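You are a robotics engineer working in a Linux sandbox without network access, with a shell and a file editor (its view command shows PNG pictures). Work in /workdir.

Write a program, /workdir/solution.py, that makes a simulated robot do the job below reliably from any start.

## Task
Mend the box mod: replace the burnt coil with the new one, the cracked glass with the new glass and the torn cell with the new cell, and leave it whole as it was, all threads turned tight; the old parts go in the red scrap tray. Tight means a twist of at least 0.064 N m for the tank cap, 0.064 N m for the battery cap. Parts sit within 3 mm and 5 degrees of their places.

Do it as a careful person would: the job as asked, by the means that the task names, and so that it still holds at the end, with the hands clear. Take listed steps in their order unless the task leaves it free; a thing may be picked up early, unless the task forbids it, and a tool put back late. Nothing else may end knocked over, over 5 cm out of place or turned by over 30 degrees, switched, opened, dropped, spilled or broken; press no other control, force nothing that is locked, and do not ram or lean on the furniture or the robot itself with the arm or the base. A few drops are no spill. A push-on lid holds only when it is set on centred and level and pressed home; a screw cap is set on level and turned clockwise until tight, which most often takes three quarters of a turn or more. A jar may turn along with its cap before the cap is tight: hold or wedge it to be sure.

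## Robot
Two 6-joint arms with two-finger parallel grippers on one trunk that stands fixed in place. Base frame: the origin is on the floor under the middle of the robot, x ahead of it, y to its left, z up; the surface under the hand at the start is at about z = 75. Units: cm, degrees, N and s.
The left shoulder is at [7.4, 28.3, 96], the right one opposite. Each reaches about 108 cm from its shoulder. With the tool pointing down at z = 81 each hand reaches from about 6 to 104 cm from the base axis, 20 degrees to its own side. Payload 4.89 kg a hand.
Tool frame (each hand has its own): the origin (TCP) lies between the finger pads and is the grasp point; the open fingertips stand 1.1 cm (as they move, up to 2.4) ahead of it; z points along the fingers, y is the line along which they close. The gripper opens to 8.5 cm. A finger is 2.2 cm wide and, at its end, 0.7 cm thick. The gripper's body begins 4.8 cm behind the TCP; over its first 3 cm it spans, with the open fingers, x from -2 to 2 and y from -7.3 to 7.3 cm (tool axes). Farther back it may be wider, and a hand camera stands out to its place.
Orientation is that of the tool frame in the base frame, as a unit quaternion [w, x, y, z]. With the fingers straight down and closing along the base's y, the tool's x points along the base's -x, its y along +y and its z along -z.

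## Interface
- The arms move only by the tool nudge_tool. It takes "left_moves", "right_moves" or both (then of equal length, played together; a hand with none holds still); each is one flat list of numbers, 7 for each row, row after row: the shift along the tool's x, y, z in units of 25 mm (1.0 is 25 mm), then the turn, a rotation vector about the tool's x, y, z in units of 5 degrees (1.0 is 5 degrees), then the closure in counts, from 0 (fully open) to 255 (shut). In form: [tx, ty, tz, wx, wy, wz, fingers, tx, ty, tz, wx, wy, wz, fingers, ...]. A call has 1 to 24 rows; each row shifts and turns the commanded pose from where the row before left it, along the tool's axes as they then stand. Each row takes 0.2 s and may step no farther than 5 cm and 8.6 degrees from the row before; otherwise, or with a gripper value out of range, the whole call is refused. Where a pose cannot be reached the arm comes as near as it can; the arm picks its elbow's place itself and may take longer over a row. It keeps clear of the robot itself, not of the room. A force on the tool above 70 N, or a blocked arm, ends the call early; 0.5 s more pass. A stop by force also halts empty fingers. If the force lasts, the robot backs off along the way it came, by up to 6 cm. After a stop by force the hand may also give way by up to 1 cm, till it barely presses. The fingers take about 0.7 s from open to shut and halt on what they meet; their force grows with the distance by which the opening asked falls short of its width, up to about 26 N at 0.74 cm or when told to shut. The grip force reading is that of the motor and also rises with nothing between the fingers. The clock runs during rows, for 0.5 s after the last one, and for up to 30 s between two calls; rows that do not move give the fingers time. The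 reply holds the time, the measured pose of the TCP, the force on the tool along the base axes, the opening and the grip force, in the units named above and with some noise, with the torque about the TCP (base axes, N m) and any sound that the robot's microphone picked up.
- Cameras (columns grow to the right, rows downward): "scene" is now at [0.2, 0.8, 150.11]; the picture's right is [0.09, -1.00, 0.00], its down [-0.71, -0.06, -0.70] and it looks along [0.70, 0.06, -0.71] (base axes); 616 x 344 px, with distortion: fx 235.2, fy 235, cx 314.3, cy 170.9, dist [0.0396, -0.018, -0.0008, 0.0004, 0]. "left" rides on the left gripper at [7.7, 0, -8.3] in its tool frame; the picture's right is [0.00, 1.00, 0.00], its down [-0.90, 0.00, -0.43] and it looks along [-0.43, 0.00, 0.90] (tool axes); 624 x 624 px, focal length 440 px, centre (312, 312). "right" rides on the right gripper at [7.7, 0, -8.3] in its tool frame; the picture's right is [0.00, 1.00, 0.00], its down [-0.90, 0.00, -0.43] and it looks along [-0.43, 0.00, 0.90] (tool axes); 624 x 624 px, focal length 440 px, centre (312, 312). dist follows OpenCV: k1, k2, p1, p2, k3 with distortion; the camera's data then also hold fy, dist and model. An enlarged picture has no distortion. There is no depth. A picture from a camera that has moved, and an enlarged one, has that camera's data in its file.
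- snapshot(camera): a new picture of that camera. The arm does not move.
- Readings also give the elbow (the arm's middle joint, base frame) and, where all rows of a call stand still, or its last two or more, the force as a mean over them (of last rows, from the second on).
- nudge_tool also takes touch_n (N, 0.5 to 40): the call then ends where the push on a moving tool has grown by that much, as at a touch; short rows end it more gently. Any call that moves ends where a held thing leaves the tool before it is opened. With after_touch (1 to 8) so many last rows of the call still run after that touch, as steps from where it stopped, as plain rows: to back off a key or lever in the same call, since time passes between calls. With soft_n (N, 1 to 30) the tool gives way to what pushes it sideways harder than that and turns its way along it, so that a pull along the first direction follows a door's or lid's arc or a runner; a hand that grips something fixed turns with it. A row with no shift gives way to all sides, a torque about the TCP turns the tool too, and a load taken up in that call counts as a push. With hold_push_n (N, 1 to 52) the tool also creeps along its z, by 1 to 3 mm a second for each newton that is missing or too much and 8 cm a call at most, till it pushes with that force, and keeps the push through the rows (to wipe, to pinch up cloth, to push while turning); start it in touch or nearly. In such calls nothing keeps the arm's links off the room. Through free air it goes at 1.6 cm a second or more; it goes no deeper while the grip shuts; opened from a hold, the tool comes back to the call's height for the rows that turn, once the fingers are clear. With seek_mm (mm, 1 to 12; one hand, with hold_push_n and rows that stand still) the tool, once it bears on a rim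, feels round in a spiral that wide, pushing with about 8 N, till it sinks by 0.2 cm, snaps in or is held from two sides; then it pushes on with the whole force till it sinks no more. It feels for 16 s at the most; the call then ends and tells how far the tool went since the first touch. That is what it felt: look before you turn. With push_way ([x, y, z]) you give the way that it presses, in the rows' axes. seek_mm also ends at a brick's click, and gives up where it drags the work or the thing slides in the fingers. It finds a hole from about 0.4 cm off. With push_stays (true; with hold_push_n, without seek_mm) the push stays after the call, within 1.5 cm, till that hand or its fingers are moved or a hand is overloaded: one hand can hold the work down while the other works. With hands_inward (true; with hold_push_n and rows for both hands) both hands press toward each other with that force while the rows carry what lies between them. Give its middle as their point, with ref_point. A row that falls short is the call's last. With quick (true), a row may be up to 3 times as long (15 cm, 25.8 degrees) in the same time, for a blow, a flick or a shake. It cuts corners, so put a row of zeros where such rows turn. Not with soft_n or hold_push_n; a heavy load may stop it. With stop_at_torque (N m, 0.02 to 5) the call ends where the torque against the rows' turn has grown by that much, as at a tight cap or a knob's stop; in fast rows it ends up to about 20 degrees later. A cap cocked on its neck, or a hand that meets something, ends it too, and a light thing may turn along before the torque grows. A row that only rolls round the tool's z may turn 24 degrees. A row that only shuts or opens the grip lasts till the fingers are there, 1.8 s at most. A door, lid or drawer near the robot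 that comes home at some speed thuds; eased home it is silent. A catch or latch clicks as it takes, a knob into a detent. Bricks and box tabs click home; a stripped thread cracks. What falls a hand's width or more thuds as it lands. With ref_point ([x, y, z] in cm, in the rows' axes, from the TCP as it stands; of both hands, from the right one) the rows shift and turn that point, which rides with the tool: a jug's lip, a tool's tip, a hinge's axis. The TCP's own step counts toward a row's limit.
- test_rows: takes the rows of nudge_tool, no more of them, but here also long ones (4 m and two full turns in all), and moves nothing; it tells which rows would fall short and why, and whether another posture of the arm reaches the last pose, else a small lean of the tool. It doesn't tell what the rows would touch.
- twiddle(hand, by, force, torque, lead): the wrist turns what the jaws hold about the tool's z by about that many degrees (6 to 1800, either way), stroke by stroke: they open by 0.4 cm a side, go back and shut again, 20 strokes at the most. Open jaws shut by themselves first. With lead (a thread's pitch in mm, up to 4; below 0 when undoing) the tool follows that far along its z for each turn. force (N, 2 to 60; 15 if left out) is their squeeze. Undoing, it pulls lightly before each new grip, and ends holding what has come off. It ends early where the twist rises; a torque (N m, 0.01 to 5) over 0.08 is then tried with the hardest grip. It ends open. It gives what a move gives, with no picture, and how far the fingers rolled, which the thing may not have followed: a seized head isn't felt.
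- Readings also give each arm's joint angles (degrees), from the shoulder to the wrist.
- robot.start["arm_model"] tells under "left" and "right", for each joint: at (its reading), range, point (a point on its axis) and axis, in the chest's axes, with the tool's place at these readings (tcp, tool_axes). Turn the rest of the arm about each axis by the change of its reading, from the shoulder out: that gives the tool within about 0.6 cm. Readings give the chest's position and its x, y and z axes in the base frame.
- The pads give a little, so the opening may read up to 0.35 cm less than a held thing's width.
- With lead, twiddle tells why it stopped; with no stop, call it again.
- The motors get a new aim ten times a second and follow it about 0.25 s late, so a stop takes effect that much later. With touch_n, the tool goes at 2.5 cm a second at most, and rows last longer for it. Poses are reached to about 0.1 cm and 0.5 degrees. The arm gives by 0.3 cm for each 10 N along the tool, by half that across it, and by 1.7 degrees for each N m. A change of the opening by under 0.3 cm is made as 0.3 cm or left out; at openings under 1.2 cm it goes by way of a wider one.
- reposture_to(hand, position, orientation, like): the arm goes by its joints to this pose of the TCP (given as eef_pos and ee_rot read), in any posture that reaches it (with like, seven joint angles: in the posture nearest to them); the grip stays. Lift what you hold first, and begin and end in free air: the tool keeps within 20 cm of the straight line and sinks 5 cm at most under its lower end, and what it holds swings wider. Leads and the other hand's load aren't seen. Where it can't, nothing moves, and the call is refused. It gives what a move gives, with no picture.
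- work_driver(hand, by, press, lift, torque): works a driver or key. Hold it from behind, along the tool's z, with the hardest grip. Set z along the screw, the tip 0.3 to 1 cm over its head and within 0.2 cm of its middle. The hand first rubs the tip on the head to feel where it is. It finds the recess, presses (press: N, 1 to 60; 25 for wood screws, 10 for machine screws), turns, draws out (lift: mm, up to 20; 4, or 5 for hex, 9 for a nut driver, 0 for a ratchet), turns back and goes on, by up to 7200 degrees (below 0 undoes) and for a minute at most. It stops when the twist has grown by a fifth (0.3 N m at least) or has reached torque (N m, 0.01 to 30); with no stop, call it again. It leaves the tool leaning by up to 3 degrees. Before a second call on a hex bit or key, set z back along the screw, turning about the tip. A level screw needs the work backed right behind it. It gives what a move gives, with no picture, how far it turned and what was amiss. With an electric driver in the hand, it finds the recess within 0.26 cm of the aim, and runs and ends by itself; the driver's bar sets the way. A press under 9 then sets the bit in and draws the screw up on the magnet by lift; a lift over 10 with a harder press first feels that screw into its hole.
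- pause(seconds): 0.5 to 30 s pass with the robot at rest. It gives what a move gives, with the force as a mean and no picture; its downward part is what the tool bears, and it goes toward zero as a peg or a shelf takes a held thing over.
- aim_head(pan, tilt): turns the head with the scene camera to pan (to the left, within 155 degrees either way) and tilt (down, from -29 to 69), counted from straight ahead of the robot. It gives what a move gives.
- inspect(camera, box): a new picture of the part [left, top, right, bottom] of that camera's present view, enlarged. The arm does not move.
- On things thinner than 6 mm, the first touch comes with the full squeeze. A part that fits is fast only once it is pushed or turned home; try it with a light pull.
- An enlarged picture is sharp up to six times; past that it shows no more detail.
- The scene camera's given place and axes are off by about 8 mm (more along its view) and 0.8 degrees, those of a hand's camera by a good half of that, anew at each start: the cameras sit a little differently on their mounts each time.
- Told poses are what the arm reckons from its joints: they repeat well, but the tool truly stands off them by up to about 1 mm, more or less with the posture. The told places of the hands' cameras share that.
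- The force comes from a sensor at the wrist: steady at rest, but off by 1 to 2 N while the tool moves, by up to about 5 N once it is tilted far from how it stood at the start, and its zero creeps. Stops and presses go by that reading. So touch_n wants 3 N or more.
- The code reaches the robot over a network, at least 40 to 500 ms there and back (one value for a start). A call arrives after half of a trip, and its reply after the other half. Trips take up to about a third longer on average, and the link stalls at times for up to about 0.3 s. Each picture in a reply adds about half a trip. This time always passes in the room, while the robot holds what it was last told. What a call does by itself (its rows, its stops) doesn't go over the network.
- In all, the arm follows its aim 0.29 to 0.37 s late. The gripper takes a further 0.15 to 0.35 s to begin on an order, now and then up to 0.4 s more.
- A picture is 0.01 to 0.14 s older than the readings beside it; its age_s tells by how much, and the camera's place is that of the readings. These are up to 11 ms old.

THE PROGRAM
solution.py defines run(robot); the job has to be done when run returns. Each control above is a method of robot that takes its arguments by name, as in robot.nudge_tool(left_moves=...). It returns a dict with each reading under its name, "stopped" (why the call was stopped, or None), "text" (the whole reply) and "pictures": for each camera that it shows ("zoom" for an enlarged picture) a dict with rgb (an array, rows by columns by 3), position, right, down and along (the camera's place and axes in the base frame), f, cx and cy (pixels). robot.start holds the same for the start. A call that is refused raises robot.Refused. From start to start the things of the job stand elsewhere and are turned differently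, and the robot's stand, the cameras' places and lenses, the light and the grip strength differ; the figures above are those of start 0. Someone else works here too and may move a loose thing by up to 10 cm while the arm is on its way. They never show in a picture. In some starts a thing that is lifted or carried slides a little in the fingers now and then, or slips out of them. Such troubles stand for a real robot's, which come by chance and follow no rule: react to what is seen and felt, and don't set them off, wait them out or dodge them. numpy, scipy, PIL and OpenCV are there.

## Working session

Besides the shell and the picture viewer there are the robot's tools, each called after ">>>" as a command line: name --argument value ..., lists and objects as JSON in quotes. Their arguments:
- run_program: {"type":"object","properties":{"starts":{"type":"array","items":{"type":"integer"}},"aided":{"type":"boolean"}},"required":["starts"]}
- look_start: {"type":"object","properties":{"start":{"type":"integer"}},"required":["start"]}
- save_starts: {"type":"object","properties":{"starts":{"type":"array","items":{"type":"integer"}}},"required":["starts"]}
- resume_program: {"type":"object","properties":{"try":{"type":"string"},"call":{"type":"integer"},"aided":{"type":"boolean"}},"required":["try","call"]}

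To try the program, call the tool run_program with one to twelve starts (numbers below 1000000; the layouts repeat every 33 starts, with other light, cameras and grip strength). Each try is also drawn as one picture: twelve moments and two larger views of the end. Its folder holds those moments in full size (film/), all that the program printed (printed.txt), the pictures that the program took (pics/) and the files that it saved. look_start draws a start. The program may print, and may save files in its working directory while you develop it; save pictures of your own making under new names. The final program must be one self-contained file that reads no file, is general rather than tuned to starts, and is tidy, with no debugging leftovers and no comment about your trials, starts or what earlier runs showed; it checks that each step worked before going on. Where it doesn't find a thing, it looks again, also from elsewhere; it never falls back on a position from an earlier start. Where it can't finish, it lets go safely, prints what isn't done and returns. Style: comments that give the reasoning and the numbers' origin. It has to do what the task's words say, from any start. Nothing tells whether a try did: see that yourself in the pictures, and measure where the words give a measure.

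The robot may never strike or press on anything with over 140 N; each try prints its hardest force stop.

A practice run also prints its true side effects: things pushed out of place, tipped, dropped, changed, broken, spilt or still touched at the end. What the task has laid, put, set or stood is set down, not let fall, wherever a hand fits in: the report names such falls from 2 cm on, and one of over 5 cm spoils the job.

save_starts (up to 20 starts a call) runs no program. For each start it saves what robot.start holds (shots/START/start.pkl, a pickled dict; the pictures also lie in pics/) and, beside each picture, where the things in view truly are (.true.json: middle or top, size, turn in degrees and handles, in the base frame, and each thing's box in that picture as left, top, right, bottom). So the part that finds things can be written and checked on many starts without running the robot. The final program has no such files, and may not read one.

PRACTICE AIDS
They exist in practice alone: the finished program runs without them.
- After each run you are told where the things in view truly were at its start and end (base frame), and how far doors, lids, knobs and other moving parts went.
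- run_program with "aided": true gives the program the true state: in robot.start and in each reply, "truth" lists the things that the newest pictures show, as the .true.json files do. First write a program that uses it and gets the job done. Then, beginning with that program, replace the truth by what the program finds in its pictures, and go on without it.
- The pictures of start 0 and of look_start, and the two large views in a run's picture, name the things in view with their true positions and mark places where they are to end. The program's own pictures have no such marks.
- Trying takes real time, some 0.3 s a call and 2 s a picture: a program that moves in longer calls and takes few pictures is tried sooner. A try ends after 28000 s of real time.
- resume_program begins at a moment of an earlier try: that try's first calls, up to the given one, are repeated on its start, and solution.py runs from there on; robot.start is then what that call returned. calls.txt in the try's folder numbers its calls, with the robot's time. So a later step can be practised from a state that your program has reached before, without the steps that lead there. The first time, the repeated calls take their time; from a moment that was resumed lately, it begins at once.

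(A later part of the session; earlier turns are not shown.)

```bash
cd /workdir && cat src/80_job.py; cat dev/rec.py dev/x_drop.py; cat lg.sh
```

```text
# ---------------------------------------------------------------- the job

THREAD = 720        # both caps come off, and are home again, after two turns
TIGHT = 0.085       # a third more than the 0.064 asked; the last 15 degrees of a thread take 0.11


class Mender(Handler):
    def persist(self, step, part):
        """Repeats a step, each time from the state that things are in, until it tells that it is done."""
        for _ in range(12):
            self.check_time()
            try:
                for arm in self.arms:
                    if arm.part and arm.part.seated:
                        self.let_go(arm.part)
                if not (part.seated or part.arm or part.pose):
                    self.find(part)
                if step(part):
                    return
            except Mishap as mishap:
                print(f"Trying again: {mishap}.")
        raise Trouble(f"too many tries with the {part.name}")

    # Threads.

    def swing_room(self, arm, cap):
        """The tool's yaws between which the open fingers turn round a cap without meeting anything."""
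        outline = hull(gripper(Pose(), cap.width + 0.8))
        solids = self.solids([part.shape for part in self.parts if part.home.p[1] == cap.home.p[1]])

        def free(yaw):
            pose = Pose(arm.pose.p, downward(yaw))
            return abs(arm.posture(pose)[1]) < 168 and clearance(pose @ outline, solids) > 0.45

        low, high = (self.station_yaw() + way * len(list(itertools.takewhile(free, self.station_yaw() + way * np.arange(1, 16))))
                     for way in (-5, 5))
        if high - low < 30:
            raise Trouble(f"the fingers have no room to turn the {cap.name}")
        return low, high

    def regrip(self, cap, yaw):
        """Opens, turns back to a yaw and grips the cap again on its axis; the thread lifts it by 0.2 in all."""
        arm = cap.arm
        home = self.mod @ cap.home @ make_grip(cap, 0, 0)
        pose = Pose(home.p + 0.2 * np.clip(cap.undone / THREAD, 0, 1) * Z, downward(yaw))
        arm.fingers(cap.width + 0.8)
        arm.move(pose)
        arm.settle(pose, 0.1)
        arm.fingers(0)
        self.check_grip(arm)

    def roll(self, cap, degrees, step, **stops):
        """Turns a cap clockwise with the hand; tells whether that was stopped."""
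        arm, count = cap.arm, int(np.ceil(abs(degrees) / step))
        before = bearing(arm.pose.y)
        stopped = arm.rows([[0, 0, 0, 0, 0, degrees / count]] * count, **stops)
        cap.undone -= wrap(before - bearing(arm.pose.y))
        return stopped

    def comes_free(self, arm, rise):
        """Pulls a little.  If the mod (2.5 N) comes along, it is set back in its cradle."""
        start = arm.pose
        arm.move(start.raised(rise), step=0.15, touch_n=15)
        if arm.rest()[0] - self.unloaded > -1.6:
            return True
        arm.move(start, step=0.15, touch_n=8)
        return False

    def unscrew(self, cap):
        low, high = self.swing_room(cap.arm, cap)
        cap.undone = max(cap.undone, 0)
        for _ in range(int(2 * THREAD / (high - low))):
            self.regrip(cap, low)
            self.roll(cap, low - high, 15)
            if cap.undone > THREAD + 20 and self.comes_free(cap.arm, 0.5):
                cap.undone = THREAD
                return
        raise Trouble(f"the {cap.name} does not come off")

    def screw(self, cap):
        """Runs a cap on under a light push and tightens it; one that binds within its first turn is cocked."""
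        low, high = self.swing_room(cap.arm, cap)
        for _ in range(int(2 * THREAD / (high - low))):
            self.regrip(cap, high)
            step = 7 if cap.undone < high - low + 60 else 15
            if self.roll(cap, high - low, step, hold_push_n=3, stop_at_torque=TIGHT) and self.tighten(cap, high):
                if cap.undone > THREAD / 2:
                    return False
                cap.undone = 0
                return True
        return False

    def tighten(self, cap, yaw):
        """A stop by torque ends with a slight turn back, so the last degrees are plain short rolls.

        They go on to the thread's hard end, or, where the pads slip before that, through the seal's 15 degrees
        twice over.  Tells whether the twist has been reached."""
        self.regrip(cap, yaw)
        idle, twists = cap.arm.rest()[1], []
        while len(twists) < 12 and max(twists, default=0) < 1.8 * TIGHT:
            self.roll(cap, 2.5, 1.25)
            twists.append(cap.arm.read("ft_torque")[2] - idle)
        twist = twists[-1] if twists[-1] >= 1.8 * TIGHT else np.median(twists[-5:])
        if twist > TIGHT:
            print(f"The {cap.name} is tight: {twist:.2f} N m after {THREAD - cap.undone:.0f} degrees.")
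        return twist > TIGHT

    # Off the mod and onto it.

    def take(self, part, aims):
        if part.arm:
            return
        self.close_on(part, aims)
        arm, start = part.arm, part.arm.pose
        if not part.seated:
            return self.lift(part, 2.0)
        if part in self.caps:
            self.unscrew(part)
        elif part in (self.old_coil, self.new_coil) and not self.comes_free(arm, 1.2):
            raise Mishap(f"the {part.name} holds fast")
        self.lift(part, start.p[2] + part.way_out + 0.4 - arm.pose.p[2])

    def lower_onto_mod(self, part):
        """Lowers a held part into its place, feeling for the hole if it meets a rim; tells whether it went in."""
        arm = part.arm
        self.travel(arm, arm.drawn_in(self.on_mod(part, arm, part.held).raised(part.way_out + 3)))
        self.check_mod(self.glance(arm, (self.mod @ part.home).p + (part.way_out - part.shape.half) * Z, 4))
        self.check_hold(part)
        goal = self.on_mod(part, arm, part.held)
        if not goal:
            return False
        # A cap rests 0.2 high on its thread, the coil 0.1 on its seal.
        rest = goal.p[2] + (0.25 if part in self.caps else 0.1 if part is self.new_coil else 0)
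        arm.move(goal.raised(part.way_out + 0.4), step=0.5, touch_n=5)
        arm.settle(goal.raised(part.way_out + 0.4))
        arm.move(goal.raised(-0.4), step=0.12, touch_n=3)
        if arm.pose.p[2] > rest + 0.1:
            arm.rows([[0] * 6] * 3, hold_push_n=7, seek_mm=3)
        self.check_grip(arm)
        part.seated = arm.pose.p[2] < rest + 0.3
        if not part.seated:
            arm.move(goal.raised(part.way_out + 0.4), step=0.4)
        return part.seated

    def press_coil(self, arm):
        """The coil takes about 15 N, more than the pads carry: the shut fingertips press it till it clicks."""
        top = (self.mod @ self.new_coil.home).p + self.new_coil.shape.half * Z
        touching = Pose(top + tip_ahead(0) * Z, downward(self.station_yaw()))
        if flat(arm.pose.p - top) > 2:
            self.travel(arm, arm.drawn_in(touching.raised(3)))
        arm.fingers(0)
        arm.move(touching.raised(0.7))
        for force in (20, 28, 36):
            if "snap" not in arm.heard:
                arm.move(touching.raised(-1.5), step=0.08, touch_n=force)
                arm.move(touching.raised(0.7), step=0.4)
        arm.move(arm.drawn_in(touching.raised(2.5)))
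        arm.fingers(4)
        return "snap" in arm.heard

    # The steps; each returns True once it is done.

    def set_aside(self, cap):
        if cap.seated or cap.arm:
            aims = [self.in_front(UPRIGHT, -1), self.in_front(LYING + INVERTED, -1)]
            self.take(cap, aims)
            self.set_down(cap, aims)
        return True

    def scrapped(self, part):
        return part.pose and TRAY.covers(self.blocks[TRAY], part.pose.p, -TRAY.WALL)

    def scrap(self, part):
        if not self.scrapped(part):
            aims = [self.in_tray, self.in_front(LYING, -1), self.in_front(UPRIGHT + INVERTED, -1)]
            self.take(part, aims)
            self.set_down(part, aims)
        return self.scrapped(part)

    def fit(self, part):
        """A part that hangs askew or does not go in is stood on the table, to be taken afresh."""
        aims = [self.in_front(UPRIGHT + INVERTED if part.shape.hollow else UPRIGHT), self.in_front(LYING)]
        if part.seated:
            self.close_on(part, [self.on_mod])
        else:
            self.take(part, [self.on_mod] + aims)
            part.arm.heard = ""
            if not (self.on_mod(part, part.arm, part.held) and self.lower_onto_mod(part)):
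                self.set_down(part, aims)
                return False
        arm = part.arm
        fast = self.screw(part) if part in self.caps else True
        self.let_go(part)
        if part is self.new_coil:
            fast = self.press_coil(arm)
        height = self.height_on_mod(part, arm)
        if height == np.inf:
            part.lose(self.place_of(part).p)
            raise Mishap(f"the {part.name} does not show on the mod")
        if height > 0.2 or not fast:
            self.take(part, aims)
            self.set_down(part, aims)
            raise Mishap(f"the {part.name} did not sit right")
        return True

    def check_tray(self, part):
        """A last look: tray or part may have been moved since."""
        if self.scrap(part):
            self.check_part(part)
            return True

    def steps(self):
        return [("take off the tank cap", self.set_aside, self.tank_cap),
                ("scrap the cracked glass", self.scrap, self.old_glass),
                ("scrap the burnt coil", self.scrap, self.old_coil),
                ("fit the new coil", self.fit, self.new_coil),
                ("fit the new glass", self.fit, self.new_glass),
                ("screw on the tank cap", self.fit, self.tank_cap),
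                ("take off the battery cap", self.set_aside, self.battery_cap),
                ("scrap the torn cell", self.scrap, self.old_cell),
                ("fit the new cell", self.fit, self.new_cell),
                ("screw on the battery cap", self.fit, self.battery_cap),
                ("check the cracked glass in the tray", self.check_tray, self.old_glass),
                ("check the burnt coil in the tray", self.check_tray, self.old_coil),
                ("check the torn cell in the tray", self.check_tray, self.old_cell)]

    def withdraw(self):
        """Frees the hands, setting down what they hold, and takes them clear of the work."""
        for arm in sorted(self.arms, key=lambda arm: not arm.part):
            try:
                if arm.part and arm.part.seated:
                    self.let_go(arm.part)
                elif arm.part:
                    self.set_down(arm.part, [self.in_front(UPRIGHT + INVERTED + LYING)])
                self.park(arm)
            except (Trouble, self.robot.Refused) as trouble:
                print(f"The {arm.name} hand stays where it is: {trouble}.")


def run(robot):
    mender = Mender(robot)
    steps = mender.steps()
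    try:
        mender.survey()
        while steps:
            mender.persist(*steps[0][1:])
            steps.pop(0)
        print("The mod is mended.")
    except Exception as trouble:        # whatever ends the job, the hands are freed
        print(f"Stopped: {trouble}. Not done: {', '.join(step[0] for step in steps)}.")
    mender.withdraw()


# ---- dev recorder
import pickle as _pickle, time as _time, traceback as _tb, functools as _ft
np.set_printoptions(precision=2,suppress=True,linewidth=220)
_LOG=open('log.txt','w'); _D=[0]; _R=[None]; _M=[None]
def _log(*a):
    print('%4d'%(_R[0].n if _R[0] else 0),' '*_D[0],*a,file=_LOG,flush=True)
def _f(a):
    if isinstance(a,Pose): return 'P%s z%s'%(np.round(a.p,2),np.round(a.z,2))
    if isinstance(a,(Part,Arm)): return a.name
    if isinstance(a,np.ndarray): return str(np.round(a,2))
    if isinstance(a,(bool,np.bool_)): return str(bool(a))
    if isinstance(a,(float,np.floating)): return '%.2f'%a
    if isinstance(a,(int,str)) or a is None: return str(a)
    if isinstance(a,View): return 'v%d'%getattr(a,'index',-1)
    if isinstance(a,(tuple,list)): return '('+' '.join(filter(None,map(_f,a)))+')' if len(a)<5 else ''
    return ''
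_NAMES=('new glass','new cell','new coil','tank cap','battery cap','cracked glass','burnt coil','torn cell','red scrap tray','box mod','service cradle','new parts holder')
class _Dog(BaseException): pass
_CAP=1800; _T0=[_time.time()]
class Rec:
    def __init__(s,robot):
        s._r=robot; s.start=robot.start; s.Refused=robot.Refused; s.n=0; s.truth={}; s.views=[]; s.npic=0; s._t(robot.start); s.t=0; _R[0]=s; s.last=dict(robot.start)
    def _t(s,r):
        T=r.get('truth')
        if T:
            for t in (T['things'] if isinstance(T,dict) else T):
                if 'centre' in t and t['name'] in _NAMES:
                    o=s.truth.get(t['name'])
                    if o and (np.linalg.norm(np.subtract(o['centre'],t['centre']))>.35): _log('TRUTH',t['name'],t['centre'],'yaw',t.get('yaw'),'tilt',t.get('tilt'))
                    s.truth[t['name']]=t
    def __getattr__(s,name):
        def f(**k):
            if s.n>_CAP or _time.time()-_T0[0]>2000: raise _Dog()
            r=getattr(s._r,name)(**k); s.n+=1; s._t(r); s.t=r.get('time_s',s.t)
            if name in('inspect','snapshot'): s.npic+=1
            elif name=='nudge_tool':
                h='left' if 'left_moves' in k else 'right'; st={a:b for a,b in k.items() if not a.endswith('moves')}
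                extra=[l[:110] for l in r['text'].split('\n') if not l.startswith(('stopped','time_s','left_','right_','chest','head pan','left joints','right joints','truth'))]
                _log('.',h[0],len(k[h+'_moves'])//7,' '.join('%s=%s'%(a[:6],b) for a,b in st.items()),r[h+'_eef_pos'],'F',r[h+'_contact_force'],'Tz',r[h+'_ft_torque'][2],'w',r[h+'_grip_width'],r[h+'_grasp_force'],('STOP '+r['stopped'].split(': ',1)[-1][:60]) if r['stopped'] else '',*extra)
            return r
        return f
_view=Arm.view
def _rec_view(self,point,radius):
    v=_view(self,point,radius); R=self.robot; M=_M[0]
    R.views.append(dict(i=R.npic-1,n=R.n,hand=self.name,f=v.f,cx=v.centre[0],cy=v.centre[1],cam=(v.camera.p,v.camera.R),tool=(v.tool.p,v.tool.R),w=self.opening,point=np.array(point),radius=radius,tag=_TAG[-1] if _TAG else '',truth={k:(t['centre'],t.get('yaw'),t.get('tilt')) for k,t in R.truth.items()},
      mod=M.mod and (M.mod.p,M.mod.R),blocks={b.colour:(p.p,p.R) for b,p in M.blocks.items()},parts={p.name:(p.seated,p.pose and (p.pose.p,p.pose.R),p.arm and (p.held.p,p.held.R)) for p in M.parts},fits=[]))
    v.index=len(R.views)-1
    return v
Arm.view=_rec_view
_TAG=[]
def _wrap(cls,name,tag=False):
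    fn=getattr(cls,name)
    def w(self,*a,**k):
        _log(name,*filter(None,map(_f,a))); _D[0]+=1
        if tag: _TAG.append(name+' '+' '.join(x.name for x in a if isinstance(x,Part)))
        t=_time.process_time()
        try: r=fn(self,*a,**k)
        except Trouble as e:
            if not hasattr(e,'seen'): _log('!!',repr(e))
            e.seen=1; raise
        finally:
            _D[0]-=1
            if tag: _TAG.pop()
        x=''
        if name=='check_hold': x='held %s tilt %.1f'%(a[0].held.p,tilt_of(a[0].held))
        if name in('check_mod','find_mod') and self.mod: x='%s yaw %.1f'%(self.mod.p,bearing(self.mod.x))
        if name in('check_part','identify') and a[0].pose: x=_f(a[0].pose)
        if name=='choose_grip': x='tilt %.0f %s'%(tilt_of(r[1].inverse()),_f(self.place_of(a[0])@r[1])); r_=r[0]
        else: r_=r
        if name=='close_on': x='held %s'%a[0].held.p
        if r_ is not None or x: _log('=',name,_f(r_),x,'(%.0fs)'%(_time.process_time()-t) if _time.process_time()-t>5 else '')
        return r
    setattr(cls,name,w)
for _n in 'find_mod find_block identify find seek check_part close_on lift set_down lower_onto_mod height_on_mod'.split():
    if hasattr(Mender,_n): _wrap(Mender,_n,True)
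for _n in 'check_mod check_hold fit_block choose_grip let_go swing_room comes_free unscrew screw press_coil set_aside scrap fit tighten check_tray'.split():
    if hasattr(Mender,_n): _wrap(Mender,_n)
_fit=fit_edges
def fit_edges(views,model,pose,doubt,spans,axes=np.eye(3)):
    p,f=_fit(views,model,pose,doubt,spans,axes); sh=getattr(model,'__self__',None)
    _log('fit',_f(views),'found %.2f'%f,'moved',p.p-pose.p,('paint %.2f'%likeness(views,sh,p,.03)[1][0]) if isinstance(sh,Shape) else '')
    for v in views:
        if hasattr(v,'index'):
            pts=v.visible(model,p); _R[0].views[v.index]['fits'].append((v.project(p@pts).reshape(-1,2).astype(np.float32) if len(pts) else np.zeros((0,2)),f,(p.p,p.R)))
    return p,f
_init=Bench.__init__
def _rec_init(self,robot): _init(self,robot); _M[0]=self
Bench.__init__=_rec_init
_run=run
def run(robot):
    robot=Rec(robot); t=_time.process_time(); _T0[0]=_time.time()
    try:
        import signal
        def _bark(*a): raise _Dog()
        signal.signal(signal.SIGALRM,_bark); signal.alarm(2100)
    except Exception as e: print('no alarm',e)
    try: _run(robot)
    except BaseException: print(_tb.format_exc()[-1500:])
    finally:
        _pickle.dump(robot.views,open('views.pkl','wb')); print('calls',robot.n,'pictures',robot.npic,'time %.0f'%robot.t,'cpu %.0f'%(_time.process_time()-t),'wall %.0f'%(_time.time()-_T0[0])); _LOG.close()

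# ---- experiment: let held parts fall now and then, to practise the recovery
_follow=Arm.follow; _RNG=[]; _DROPS=[]
def _drop_follow(self,poses,**stops):
    if not _RNG: _RNG.append(np.random.default_rng(int(np.asarray(self.robot.start['pictures']['scene']['rgb']).sum())))
    rng=_RNG[0]
    if self.part and not self.part.seated and not stops and len(poses)>5 and len(_DROPS)<4 and self.part.name not in _DROPS and rng.uniform()<.25:
        k=int(rng.integers(2,len(poses))); _follow(self,poses[:k]); _DROPS.append(self.part.name)
        p=(self.pose@self.part.held).p; _log('!! DROP',self.part.name,p); print('drop',self.part.name,np.round(p-_M[0].mod.p))
        asked=self.asked; self.fingers(self.opening+1.2); self.fingers(asked); return True
    return _follow(self,poses,**stops)
Arm.follow=_drop_follow
_CAP=2200
#!/bin/bash
# lg.sh run from to [all]  -> compact log
f=runs/${1%:*}_start${1#*:}/log.txt
if [ "$4" = all ]; then awk -v a=$2 -v b=$3 '$1>=a && $1<=b' $f
else awk -v a=$2 -v b=$3 '$1>=a && $1<=b' $f | grep -v '^ *[0-9]* *\. ' | grep -v -E '^ *[0-9]+ +(check_hold|check_mod|fit_block|choose_grip|let_go|lift|close_on|comes_free) '; fi | sed -E 's/  +/ /g; s/\[ /[/g' | cut -c1-${W:-150}
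```

```bash
cd /workdir && export OMP_NUM_THREADS=1 OPENBLAS_NUM_THREADS=1; for s in 11 12 13 14 15 18 19 34; do echo "== $s"; grep -n -E '!!' runs/029_start$s/log.txt | sed -E 's/  +/ /g' | cut -c1-130 | head -14; done
```

```text
== 11
234: 157 !! DROP new coil [75.5 7.01 85.01]
238: 159 !! Mishap('the new coil is not in the fingers')
595: 368 !! DROP battery cap [ 75.86 -17.13 90.78]
600: 370 !! Mishap('the battery cap is not in the fingers')
636: 393 !! DROP torn cell [ 72.24 -18.39 90.4 ]
640: 395 !! Mishap('the torn cell is not in the fingers')
716: 437 !! DROP new cell [74.28 -0.96 86.18]
720: 439 !! Mishap('the new cell is not in the fingers')
838: 502 !! Mishap('the battery cap is not as it was')
890: 554 !! Trouble('no hand can get at the battery cap')
== 12
242: 165 !! DROP burnt coil [69.08 2.63 88.24]
247: 167 !! Mishap('the burnt coil is not in the fingers')
379: 243 !! DROP new coil [70.75 15.83 85.83]
384: 245 !! Mishap('the new coil is not in the fingers')
406: 260 !! Mishap('the new coil is not as it was')
742: 469 !! DROP battery cap [82.31 4.75 90.68]
746: 471 !! Mishap('the battery cap is not in the fingers')
846: 554 !! DROP torn cell [70.72 -0.34 84.32]
850: 556 !! Mishap('the torn cell is not in the fingers')
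969: 619 !! Mishap('the battery cap is not as it was')
999: 643 !! Mishap('the battery cap is not in the fingers')
1032: 670 !! Mishap('the battery cap is not in the fingers')
1063: 695 !! Mishap('the battery cap is not in the fingers')
1098: 724 !! Mishap('the battery cap is not in the fingers')
== 13
156: 124 !! DROP cracked glass [80.69 -7.54 91.01]
161: 127 !! Mishap('the cracked glass is not in the fingers')
277: 264 !! Mishap('the cracked glass is not as it was')
322: 308 !! Mishap('the cracked glass is not as it was')
423: 416 !! Mishap('the cracked glass is not as it was')
455: 445 !! Mishap('the cracked glass is not as it was')
495: 482 !! Mishap('the cracked glass is not as it was')
529: 513 !! Mishap('the cracked glass is not as it was')
723: 736 !! Mishap('the cracked glass is not as it was')
755: 765 !! Mishap('the cracked glass is not as it was')
787: 794 !! Mishap('the cracked glass is not as it was')
834: 837 !! Mishap('the cracked glass is not in the fingers')
866: 866 !! Mishap('the cracked glass is not as it was')
== 14
96: 88 !! DROP tank cap [ 68.85 -19.4 91.43]
100: 90 !! Mishap('the tank cap is not in the fingers')
224: 158 !! Mishap('the new coil is not in the fingers')
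228: 159 !! Mishap('the right hand was stopped on its way')
360: 228 !! DROP new glass [84.43 -3.09 85.91]
366: 231 !! Mishap('the new glass is not in the fingers')
673: 418 !! DROP torn cell [ 84.38 -22.2 86.43]
677: 420 !! Mishap('the torn cell is not in the fingers')
698: 439 !! Trouble('no hand can get at the torn cell')
== 15
271: 176 !! Mishap('the new coil is not as it was')
425: 266 !! DROP tank cap [78.98 -5.93 91.84]
429: 268 !! Mishap('the tank cap is not in the fingers')
979: 584 !! DROP new cell [68.72 -1.43 95.83]
983: 586 !! Mishap('the new cell is not in the fingers')
== 18
255: 161 !! Mishap('the new coil is not as it was')
395: 239 !! DROP new glass [ 89.19 -10.57 90.89]
401: 242 !! Mishap('the new glass is not in the fingers')
436: 263 !! Mishap('the new glass is not as it was')
699: 429 !! DROP battery cap [ 71.77 -16.18 90.04]
703: 431 !! Mishap('the battery cap is not in the fingers')
828: 497 !! DROP new cell [77.36 -0.89 87.81]
832: 499 !! Mishap('the new cell is not in the fingers')
907: 539 !! Mishap('the battery cap is not as it was')
== 19
281: 181 !! DROP new coil [74.4 7. 87.97]
285: 183 !! Mishap('the new coil is not in the fingers')
325: 230 !! Mishap('the new coil is not as it was')
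354: 253 !! Mishap('the new coil is not as it was')
437: 370 !! Trouble('the new coil was not found')
== 34
106: 98 !! DROP tank cap [70.75 -1.82 91.43]
110: 100 !! Mishap('the tank cap is not in the fingers')
147: 124 !! DROP cracked glass [ 81.18 -19.94 90.8 ]
152: 127 !! Mishap('the cracked glass is not in the fingers')
282: 197 !! DROP new coil [67.75 9.85 86.27]
286: 199 !! Mishap('the new coil is not in the fingers')
742: 471 !! DROP torn cell [60.31 -2.39 87.56]
746: 473 !! Mishap('the torn cell is not in the fingers')
837: 525 !! Mishap('the new cell is not in the fingers')
908: 561 !! Mishap('the battery cap is not as it was')
```

```bash
cd /workdir && W=170 ./lg.sh 029:14 140 175 all; echo; W=170 ./lg.sh 029:34 510 540 all
```

```text
 140 fit_block v23 P[92.05 -31.2 75.09] z[0. 0. 1.]
 140 fit (v23) found 0.61 moved [0.11 -0.01 0. ] 
 140 = fit_block True 
 140 check_hold burnt coil
 142 fit (v24) found 0.59 moved [-0. 0.01 0.01] paint 1.00
 142 fit (v24) found 0.47 moved [-0. 0.01 0.01] paint 1.00
 142 fit (v24) found 0.42 moved [0. -0.01 -0.01] paint 1.00
 142 fit (v24) found 0.34 moved [-0. 0.01 0.01] paint 0.80
 142 fit (v24) found 0.38 moved [-0. 0.04 0.03] paint 1.00
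 142 fit (v24) found 0.41 moved [-0. 0. 0.01] paint 1.00
 142 = check_hold None held [0.05 -0. 2.49] tilt 0.2 
 143 TRUTH burnt coil [91.9, -32.5, 78.0] yaw -90.0 tilt 0
 143 . r 8 touch_=4 [92.0, -32.64, 80.56] F [-0.6, 0.3, 0.2] Tz -0.01 w 1.2 27.7 
 144 TRUTH burnt coil [92.0, -32.5, 77.0] yaw -90.0 tilt 1
 144 . r 15 touch_=3 [92.03, -32.66, 79.58] F [-0.3, -0.2, 1.1] Tz -0.01 w 1.2 27.8 STOP the force on the tool changed by as much as was asked; the c
 144 let_go burnt coil
 145 . r 1 [92.03, -32.66, 79.58] F [-0.5, 0.0, 0.4] Tz -0.01 w 2.28 0.1 
 146 . r 4 [92.02, -32.67, 82.79] F [-0.7, 0.0, 0.0] Tz -0.02 w 2.28 0.2 
 146 = let_go P[92.02 -32.71 77.09] z[0. -0. 1.] 
 146 check_part burnt coil right
 148 fit (v25) found 0.71 moved [0. -0.01 0.01] paint 1.00
 148 = check_part None P[92.02 -32.72 77.1 ] z[-0. -0. 1.] 
 148 = scrap True 
 148 fit new coil
 148 close_on new coil ()
 148 choose_grip new coil ()
 148 = choose_grip right tilt 52 P[82.3 15.54 78.33] z[0.6 0.19 -0.78] 
 149 . r 19 [82.26, 15.63, 80.87] F [-0.2, -1.8, 1.9] Tz 0.1 w 2.28 0.0 
 150 . r 1 [82.25, 15.61, 80.86] F [-0.3, -1.9, 2.0] Tz 0.11 w 2.28 0.0 
 150 check_part new coil right
 152 fit (v26) found 0.83 moved [-0.06 -0.08 0.04] paint 0.99
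 152 = check_part None P[83.93 15.77 75.98] z[-0.87 -0.49 0. ] 
 153 . r 1 touch_=6 [82.52, 15.42, 79.7] F [-0.4, -1.8, 2.1] Tz 0.09 w 2.28 0.0 
 154 . r 7 touch_=4 [82.54, 15.52, 78.37] F [-0.6, -2.0, 2.3] Tz 0.11 w 2.28 0.0 
 155 . r 1 [82.54, 15.41, 78.56] F [-0.3, -1.9, 2.1] Tz 0.09 w 2.28 0.0 
 156 . r 1 [82.51, 15.5, 78.35] F [-0.4, -1.9, 1.7] Tz 0.1 w 2.28 0.0 
 157 . r 1 [82.53, 15.48, 78.56] F [-0.6, -2.1, 1.8] Tz 0.11 w 2.28 0.1 
 158 . r 1 [82.51, 15.52, 79.01] F [-0.8, -2.1, 7.5] Tz 0.1 w 0.0 18.2 
 158 !! Mishap('the new coil is not in the fingers')
 158 find new coil
 158 seek new coil [83.93 15.8 76.44]
 159 . r 24 [82.53, 15.51, 85.51] F [-0.5, -1.7, 1.9] Tz 0.09 w 0.0 22.5 STOP the held thing left the tool; the commanded pose is now the 
 159 !! Mishap('the right hand was stopped on its way')
 159 find new coil
 159 seek new coil [83.93 15.8 76.44]
 160 . r 22 [43.87, -49.93, 103.08] F [-0.5, 0.3, 0.1] Tz -0.01 w 0.0 22.9 
 161 . l 15 [80.65, 15.78, 100.19] F [0.7, 0.5, 0.0] Tz 0.0 w 8.52 0.2 
 163 identify new coil [83.07 15.53 77.09] (75.24)
 164 . l 4 [79.75, 15.51, 93.19] F [1.1, 0.6, 0.1] Tz 0.0 w 8.52 0.1 
 167 . l 14 [83.12, 18.88, 93.21] F [0.5, 0.3, -0.1] Tz 0.0 w 8.52 0.1 
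 169 fit (v28 v29) found 0.89 moved [0.01 0. 0.01] paint 1.00
 169 fit (v28 v29) found 0.59 moved [0. 0. 0.01] paint 0.88
 169 = identify True P[83.81 15.76 75.88] z[-0.87 -0.5 0. ] 
 169 fit new coil
 169 close_on new coil ()
 169 choose_grip new coil ()
 169 = choose_grip left tilt 52 P[82.41 15.44 78.27] z[0.6 0.19 -0.78] 
 170 . l 20 [82.42, 15.46, 80.84] F [0.1, -0.6, -0.7] Tz 0.09 w 8.52 0.2 
 171 . l 1 [82.41, 15.45, 80.8] F [0.2, -0.7, -0.4] Tz 0.09 w 2.28 0.0 
 171 check_part new coil left
 173 fit (v30) found 0.84 moved [-0.05 -0.08 0.02] paint 0.99
 173 = check_part None P[83.76 15.78 75.9 ] z[-0.87 -0.5 0. ] 
 174 . l 1 touch_=6 [82.29, 15.47, 79.67] F [0.7, -0.5, -0.3] Tz 0.09 w 2.28 0.1 
 175 . l 7 touch_=4 [82.37, 15.47, 78.3] F [0.5, -0.7, 0.0] Tz 0.1 w 2.28 0.1 

 510 . r 5 [81.41, -12.54, 81.86] F [0.5, 0.7, 0.4] Tz -0.03 w 2.88 0.2 
 510 = let_go P[81.39 -12.56 76.58] z[-0.87 -0.49 0. ] 
 510 check_part torn cell right
 512 fit (v71) found 0.59 moved [-0.06 -0.04 0.02] paint 0.78
 512 = check_part None P[81.12 -12.1 76.63] z[-0.87 -0.49 -0. ] 
 512 = scrap True 
 512 fit new cell
 512 close_on new cell ()
 512 choose_grip new cell ()
 512 = choose_grip left tilt 0 P[73.91 30.21 82.7 ] z[0. -0. -1.] 
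 513 . r 17 [44.12, -50.19, 102.76] F [1.1, 0.4, 1.2] Tz -0.03 w 2.88 0.0 
 514 . l 12 [73.87, 30.18, 85.36] F [-1.2, 0.3, 0.6] Tz 0.0 w 8.51 0.0 
 515 . l 1 [73.85, 30.18, 85.36] F [-1.2, 0.8, 0.5] Tz -0.01 w 2.88 0.0 
 515 check_part new cell left
 517 fit (v72) found 0.84 moved [-0. -0.01 0.01] paint 0.96
 517 = check_part None P[73.91 30.2 78.24] z[-0. 0. 1.] 
 518 . l 1 touch_=6 [73.99, 30.19, 84.15] F [-0.8, 0.4, 0.4] Tz -0.01 w 2.88 0.0 
 519 . l 8 touch_=4 [73.86, 30.18, 82.69] F [-1.0, 0.2, 0.2] Tz 0.0 w 2.88 0.2 
 520 . l 1 [73.94, 30.18, 82.9] F [-0.8, -0.1, 0.3] Tz -0.01 w 2.88 0.0 
 521 . l 1 [73.86, 30.26, 82.72] F [-0.5, 0.4, 0.5] Tz -0.02 w 2.88 0.0 
 522 . l 1 [73.92, 30.16, 82.87] F [-0.8, 0.3, -0.3] Tz -0.02 w 2.88 0.0 
 523 . l 1 [73.94, 30.2, 82.68] F [-0.5, 0.2, -0.5] Tz -0.01 w 2.88 0.1 
 524 . l 1 [73.94, 30.19, 82.69] F [-0.5, 0.0, -0.5] Tz -0.01 w 1.79 22.7 
 524 = close_on None held [0.03 0. 4.44] 
 524 lift new cell 2.00
 525 . l 6 touch_=15 [73.89, 30.19, 84.62] F [-0.6, 0.1, -0.1] Tz -0.03 w 0.0 18.2 STOP the held thing left the tool; the commanded pose is now the 
 525 !! Mishap('the new cell is not in the fingers')
 525 find new cell
 525 seek new cell [73.86 30.16 80.18]
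 526 . l 6 [70.51, 30.16, 101.4] F [-1.2, 0.3, -0.5] Tz -0.03 w 0.0 18.3 
 527 . l 1 [70.51, 30.15, 101.4] F [-1.1, 0.3, -0.5] Tz -0.04 w 8.48 0.1 
 529 identify new cell [73.43 30.21 77.01] (75.16)
 530 . l 5 [70.24, 30.2, 93.15] F [-0.7, -0.1, 0.7] Tz -0.01 w 8.48 0.0 
 533 . l 14 [73.42, 26.92, 93.1] F [-1.2, 0.9, 0.3] Tz -0.02 w 8.48 0.0 
 535 fit (v74 v75) found 0.77 moved [0.01 -0.01 -0.03] paint 0.88
 535 fit (v74 v75) found 0.60 moved [0.01 -0.01 0.03] paint 0.65
 535 = identify True P[73.89 30.14 78.24] z[-0. 0. 1.] 
 535 fit new cell
 535 close_on new cell ()
 535 choose_grip new cell ()
 535 = choose_grip left tilt 0 P[73.89 30.14 82.7 ] z[0. -0. -1.] 
 536 . l 14 [73.86, 30.13, 85.39] F [-1.0, 0.0, 0.4] Tz -0.01 w 8.48 0.0 
 537 . l 1 [73.86, 30.13, 85.39] F [-1.1, -0.1, 0.6] Tz -0.01 w 2.97 0.0 
 537 check_part new cell left
 539 fit (v76) found 0.82 moved [0.01 -0.01 0.01] paint 0.96
 539 = check_part None P[73.9 30.13 78.25] z[-0. 0. 1.] 
 540 . l 1 touch_=6 [73.94, 30.13, 84.12] F [-0.2, 0.2, 0.3] Tz 0.01 w 2.97 0.1 
```

```bash
cd /workdir && W=170 ./lg.sh 029:15 165 195; echo; W=170 ./lg.sh 029:18 150 180; grep TRUTH runs/029_start1[58]/log.txt | sed -E 's/  +/ /g' | grep -E 'coil|holder' | cut -c1-150 | head -30
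```

```text
 166 = close_on None held [0.4 -0. 2.79] 
 167 TRUTH new coil [74.1, 3.2, 77.6] yaw 140.0 tilt 90
 167 set_down new coil ()
 168 TRUTH new coil [65.8, 0.7, 79.4] yaw -168.0 tilt 1
 170 fit (v29) found 0.69 moved [-0.01 -0.04 -0.01] paint 0.48
 170 fit (v29) found 0.64 moved [-0.01 -0.02 -0.01] paint 0.00
 170 fit (v29) found 0.73 moved [-0.01 -0.04 -0.02] paint 0.00
 170 fit (v29) found 0.51 moved [-0.01 -0.02 -0.01] paint 0.00
 170 fit (v29) found 0.47 moved [-0. -0.01 -0. ] paint 0.00
 170 fit (v29) found 0.40 moved [0.01 0.04 0.01] paint 0.00
 170 = check_hold None held [0.37 -0. 2.77] tilt 52.0 
 171 TRUTH new coil [65.8, 0.8, 77.5] yaw -167.0 tilt 1
 172 TRUTH new coil [65.8, 0.7, 76.3] yaw -167.0 tilt 1
 174 = let_go P[65.83 0.79 76.15] z[0. -0. 1.] 
 174 check_part new coil left
 176 fit (v30) found 0.56 moved [0.01 -0.03 0.01] paint 0.00
 176 !! Mishap('the new coil is not as it was')
 176 find new coil
 176 seek new coil [65.83 0.79 76.34]
 190 identify new coil [64.95 0.89 77.04] (75.19)

 150 TRUTH new coil [75.9, -4.0, 79.4] yaw 67.0 tilt 2
 152 fit (v26) found 0.37 moved [-0.02 -0.03 0.01] paint 0.00
 152 fit (v26) found 0.50 moved [0.02 0.03 -0.02] paint 0.00
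 152 fit (v26) found 0.47 moved [-0.01 -0.01 0. ] paint 0.00
 152 fit (v26) found 0.43 moved [-0. -0. 0.] paint 0.00
 152 fit (v26) found 0.43 moved [0.01 0.02 -0.01] paint 0.27
 152 fit (v26) found 0.31 moved [0.01 0.02 -0.01] paint 0.00
 152 = check_hold None held [0.77 0. 2.8 ] tilt 31.0 
 155 fit (v27) found 0.65 moved [0. 0.01 -0. ] paint 0.00
 155 fit (v27) found 0.28 moved [-0.02 -0.04 -0. ] paint 0.00
 155 fit (v27) found 0.33 moved [-0.01 -0.01 0. ] paint 0.00
 155 fit (v27) found 0.56 moved [0.03 0.06 0. ] paint 0.00
 155 fit (v27) found 0.35 moved [-0.01 -0.01 0. ] paint 0.00
 155 fit (v27) found 0.40 moved [-0.03 -0.05 0. ] paint 0.00
 155 = check_hold None held [0.77 0. 2.79] tilt 31.0 
 156 TRUTH new coil [76.0, -3.9, 77.4] yaw 68.0 tilt 21
 157 TRUTH new coil [76.0, -3.9, 76.4] yaw 68.0 tilt 21
 158 TRUTH new coil [75.7, -4.4, 75.6] yaw 146.0 tilt 90
 159 = let_go P[75.79 -4.16 76.39] z[-0. 0. 1.] 
 159 check_part new coil left
 161 fit (v28) found 0.44 moved [-0.05 -0.02 0. ] paint 0.00
 161 !! Mishap('the new coil is not as it was')
 161 find new coil
 161 seek new coil [75.79 -4.16 76.33]
 165 identify new coil [75.48 -3.68 77.03] (75.18)
 171 fit (v30 v31) found 0.86 moved [0. -0. 0.02] paint 1.00
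 171 fit (v30 v31) found 0.57 moved [0. -0. 0.02] paint 0.87
 171 = identify True P[75.62 -4.36 75.55] z[-0.55 -0.83 0. ] 
 171 fit new coil
 171 = choose_grip left tilt -40 P[74.67 -5.77 77.47] z[0.42 0.64 -0.64] 
 174 check_part new coil left
 176 fit (v32) found 0.85 moved [-0.04 -0.02 0. ] paint 1.00
 176 = check_part None P[75.68 -4.37 75.55] z[-0.55 -0.83 0. ] 
runs/029_start15/log.txt: 136 TRUTH burnt coil [79.8, -5.3, 86.4] yaw -90.0 tilt 0
runs/029_start15/log.txt: 139 TRUTH burnt coil [86.7, -28.1, 82.1] yaw -91.0 tilt 0
runs/029_start15/log.txt: 149 TRUTH burnt coil [86.7, -28.2, 78.0] yaw -105.0 tilt 0
runs/029_start15/log.txt: 150 TRUTH burnt coil [86.7, -28.2, 77.0] yaw -105.0 tilt 0
runs/029_start15/log.txt: 167 TRUTH new coil [74.1, 3.2, 77.6] yaw 140.0 tilt 90
runs/029_start15/log.txt: 168 TRUTH new coil [65.8, 0.7, 79.4] yaw -168.0 tilt 1
runs/029_start15/log.txt: 171 TRUTH new coil [65.8, 0.8, 77.5] yaw -167.0 tilt 1
runs/029_start15/log.txt: 172 TRUTH new coil [65.8, 0.7, 76.3] yaw -167.0 tilt 1
runs/029_start15/log.txt: 208 TRUTH new coil [65.8, 0.7, 78.3] yaw -167.0 tilt 0
runs/029_start15/log.txt: 209 TRUTH new coil [79.8, -5.3, 89.1] yaw -107.0 tilt 0
runs/029_start15/log.txt: 214 TRUTH new coil [79.8, -5.3, 86.7] yaw -107.0 tilt 1
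runs/029_start15/log.txt: 215 TRUTH new coil [79.8, -5.3, 85.3] yaw -107.0 tilt 0
runs/029_start18/log.txt: 127 TRUTH burnt coil [89.8, -10.3, 86.4] yaw -90.0 tilt 0
runs/029_start18/log.txt: 130 TRUTH burnt coil [92.6, -35.1, 82.0] yaw -90.0 tilt 0
runs/029_start18/log.txt: 135 TRUTH burnt coil [92.9, -35.1, 77.9] yaw -91.0 tilt 0
runs/029_start18/log.txt: 136 TRUTH burnt coil [92.8, -35.1, 77.0] yaw -91.0 tilt 0
runs/029_start18/log.txt: 149 TRUTH new coil [94.9, 11.5, 78.0] yaw -54.0 tilt 89
runs/029_start18/log.txt: 150 TRUTH new coil [75.9, -4.0, 79.4] yaw 67.0 tilt 2
runs/029_start18/log.txt: 156 TRUTH new coil [76.0, -3.9, 77.4] yaw 68.0 tilt 21
runs/029_start18/log.txt: 157 TRUTH new coil [76.0, -3.9, 76.4] yaw 68.0 tilt 21
runs/029_start18/log.txt: 158 TRUTH new coil [75.7, -4.4, 75.6] yaw 146.0 tilt 90
runs/029_start18/log.txt: 183 TRUTH new coil [75.7, -4.4, 77.6] yaw 145.0 tilt 90
runs/029_start18/log.txt: 184 TRUTH new coil [75.8, -4.2, 79.4] yaw 164.0 tilt 1
runs/029_start18/log.txt: 187 TRUTH new coil [75.8, -4.2, 77.4] yaw 164.0 tilt 0
runs/029_start18/log.txt: 188 TRUTH new coil [75.8, -4.2, 76.3] yaw 164.0 tilt 0
runs/029_start18/log.txt: 205 TRUTH new coil [75.8, -4.2, 78.4] yaw 164.0 tilt 0
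runs/029_start18/log.txt: 206 TRUTH new coil [89.5, -10.4, 89.1] yaw -120.0 tilt 0
runs/029_start18/log.txt: 211 TRUTH new coil [89.8, -10.2, 86.7] yaw -120.0 tilt 0
runs/029_start18/log.txt: 216 TRUTH new coil [89.8, -10.3, 85.3] yaw -121.0 tilt 0
```

```bash
cd /workdir && export OMP_NUM_THREADS=1 OPENBLAS_NUM_THREADS=1; cat dev/vv.py; python3 dev/vv.py 4 400 029_start15:29r,29,30r,30 029_start18:26r,26,27r,27
```

```text
# vv.py cols size run:idx[r] ...   (r = raw, no overlay)
exec(open('dev/data.py').read())
cols,size=int(sys.argv[1]),int(sys.argv[2]); ims=[]; labs=[]
for a in sys.argv[3:]:
    run,idx=a.split(':'); d=glob.glob('runs/'+run)[0]
    for i in idx.split(','):
        raw=i.endswith('r'); i=int(i.rstrip('r')); v=load(d,lambda m,j:j==i)[0]
        im=np.clip(v.rgb,0,255).astype(np.uint8).copy()
        if not raw:
            fits=v.m['fits']; fits=fits if len(fits)<4 else [max(fits,key=lambda f:f[1])]
            for k,(u,f,_) in enumerate(fits):
                for q in u[::2]: cv2.circle(im,(int(round(q[0]*8)),int(round(q[1]*8))),12,[(255,0,255),(0,255,0),(0,255,255)][k],-1,cv2.LINE_AA,3)
        ims.append(im); labs.append('%s:%d %s'%(run.split('start')[-1],i,v.m['tag'][:24]))
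sheet(ims,cols,size,labels=labs)
```

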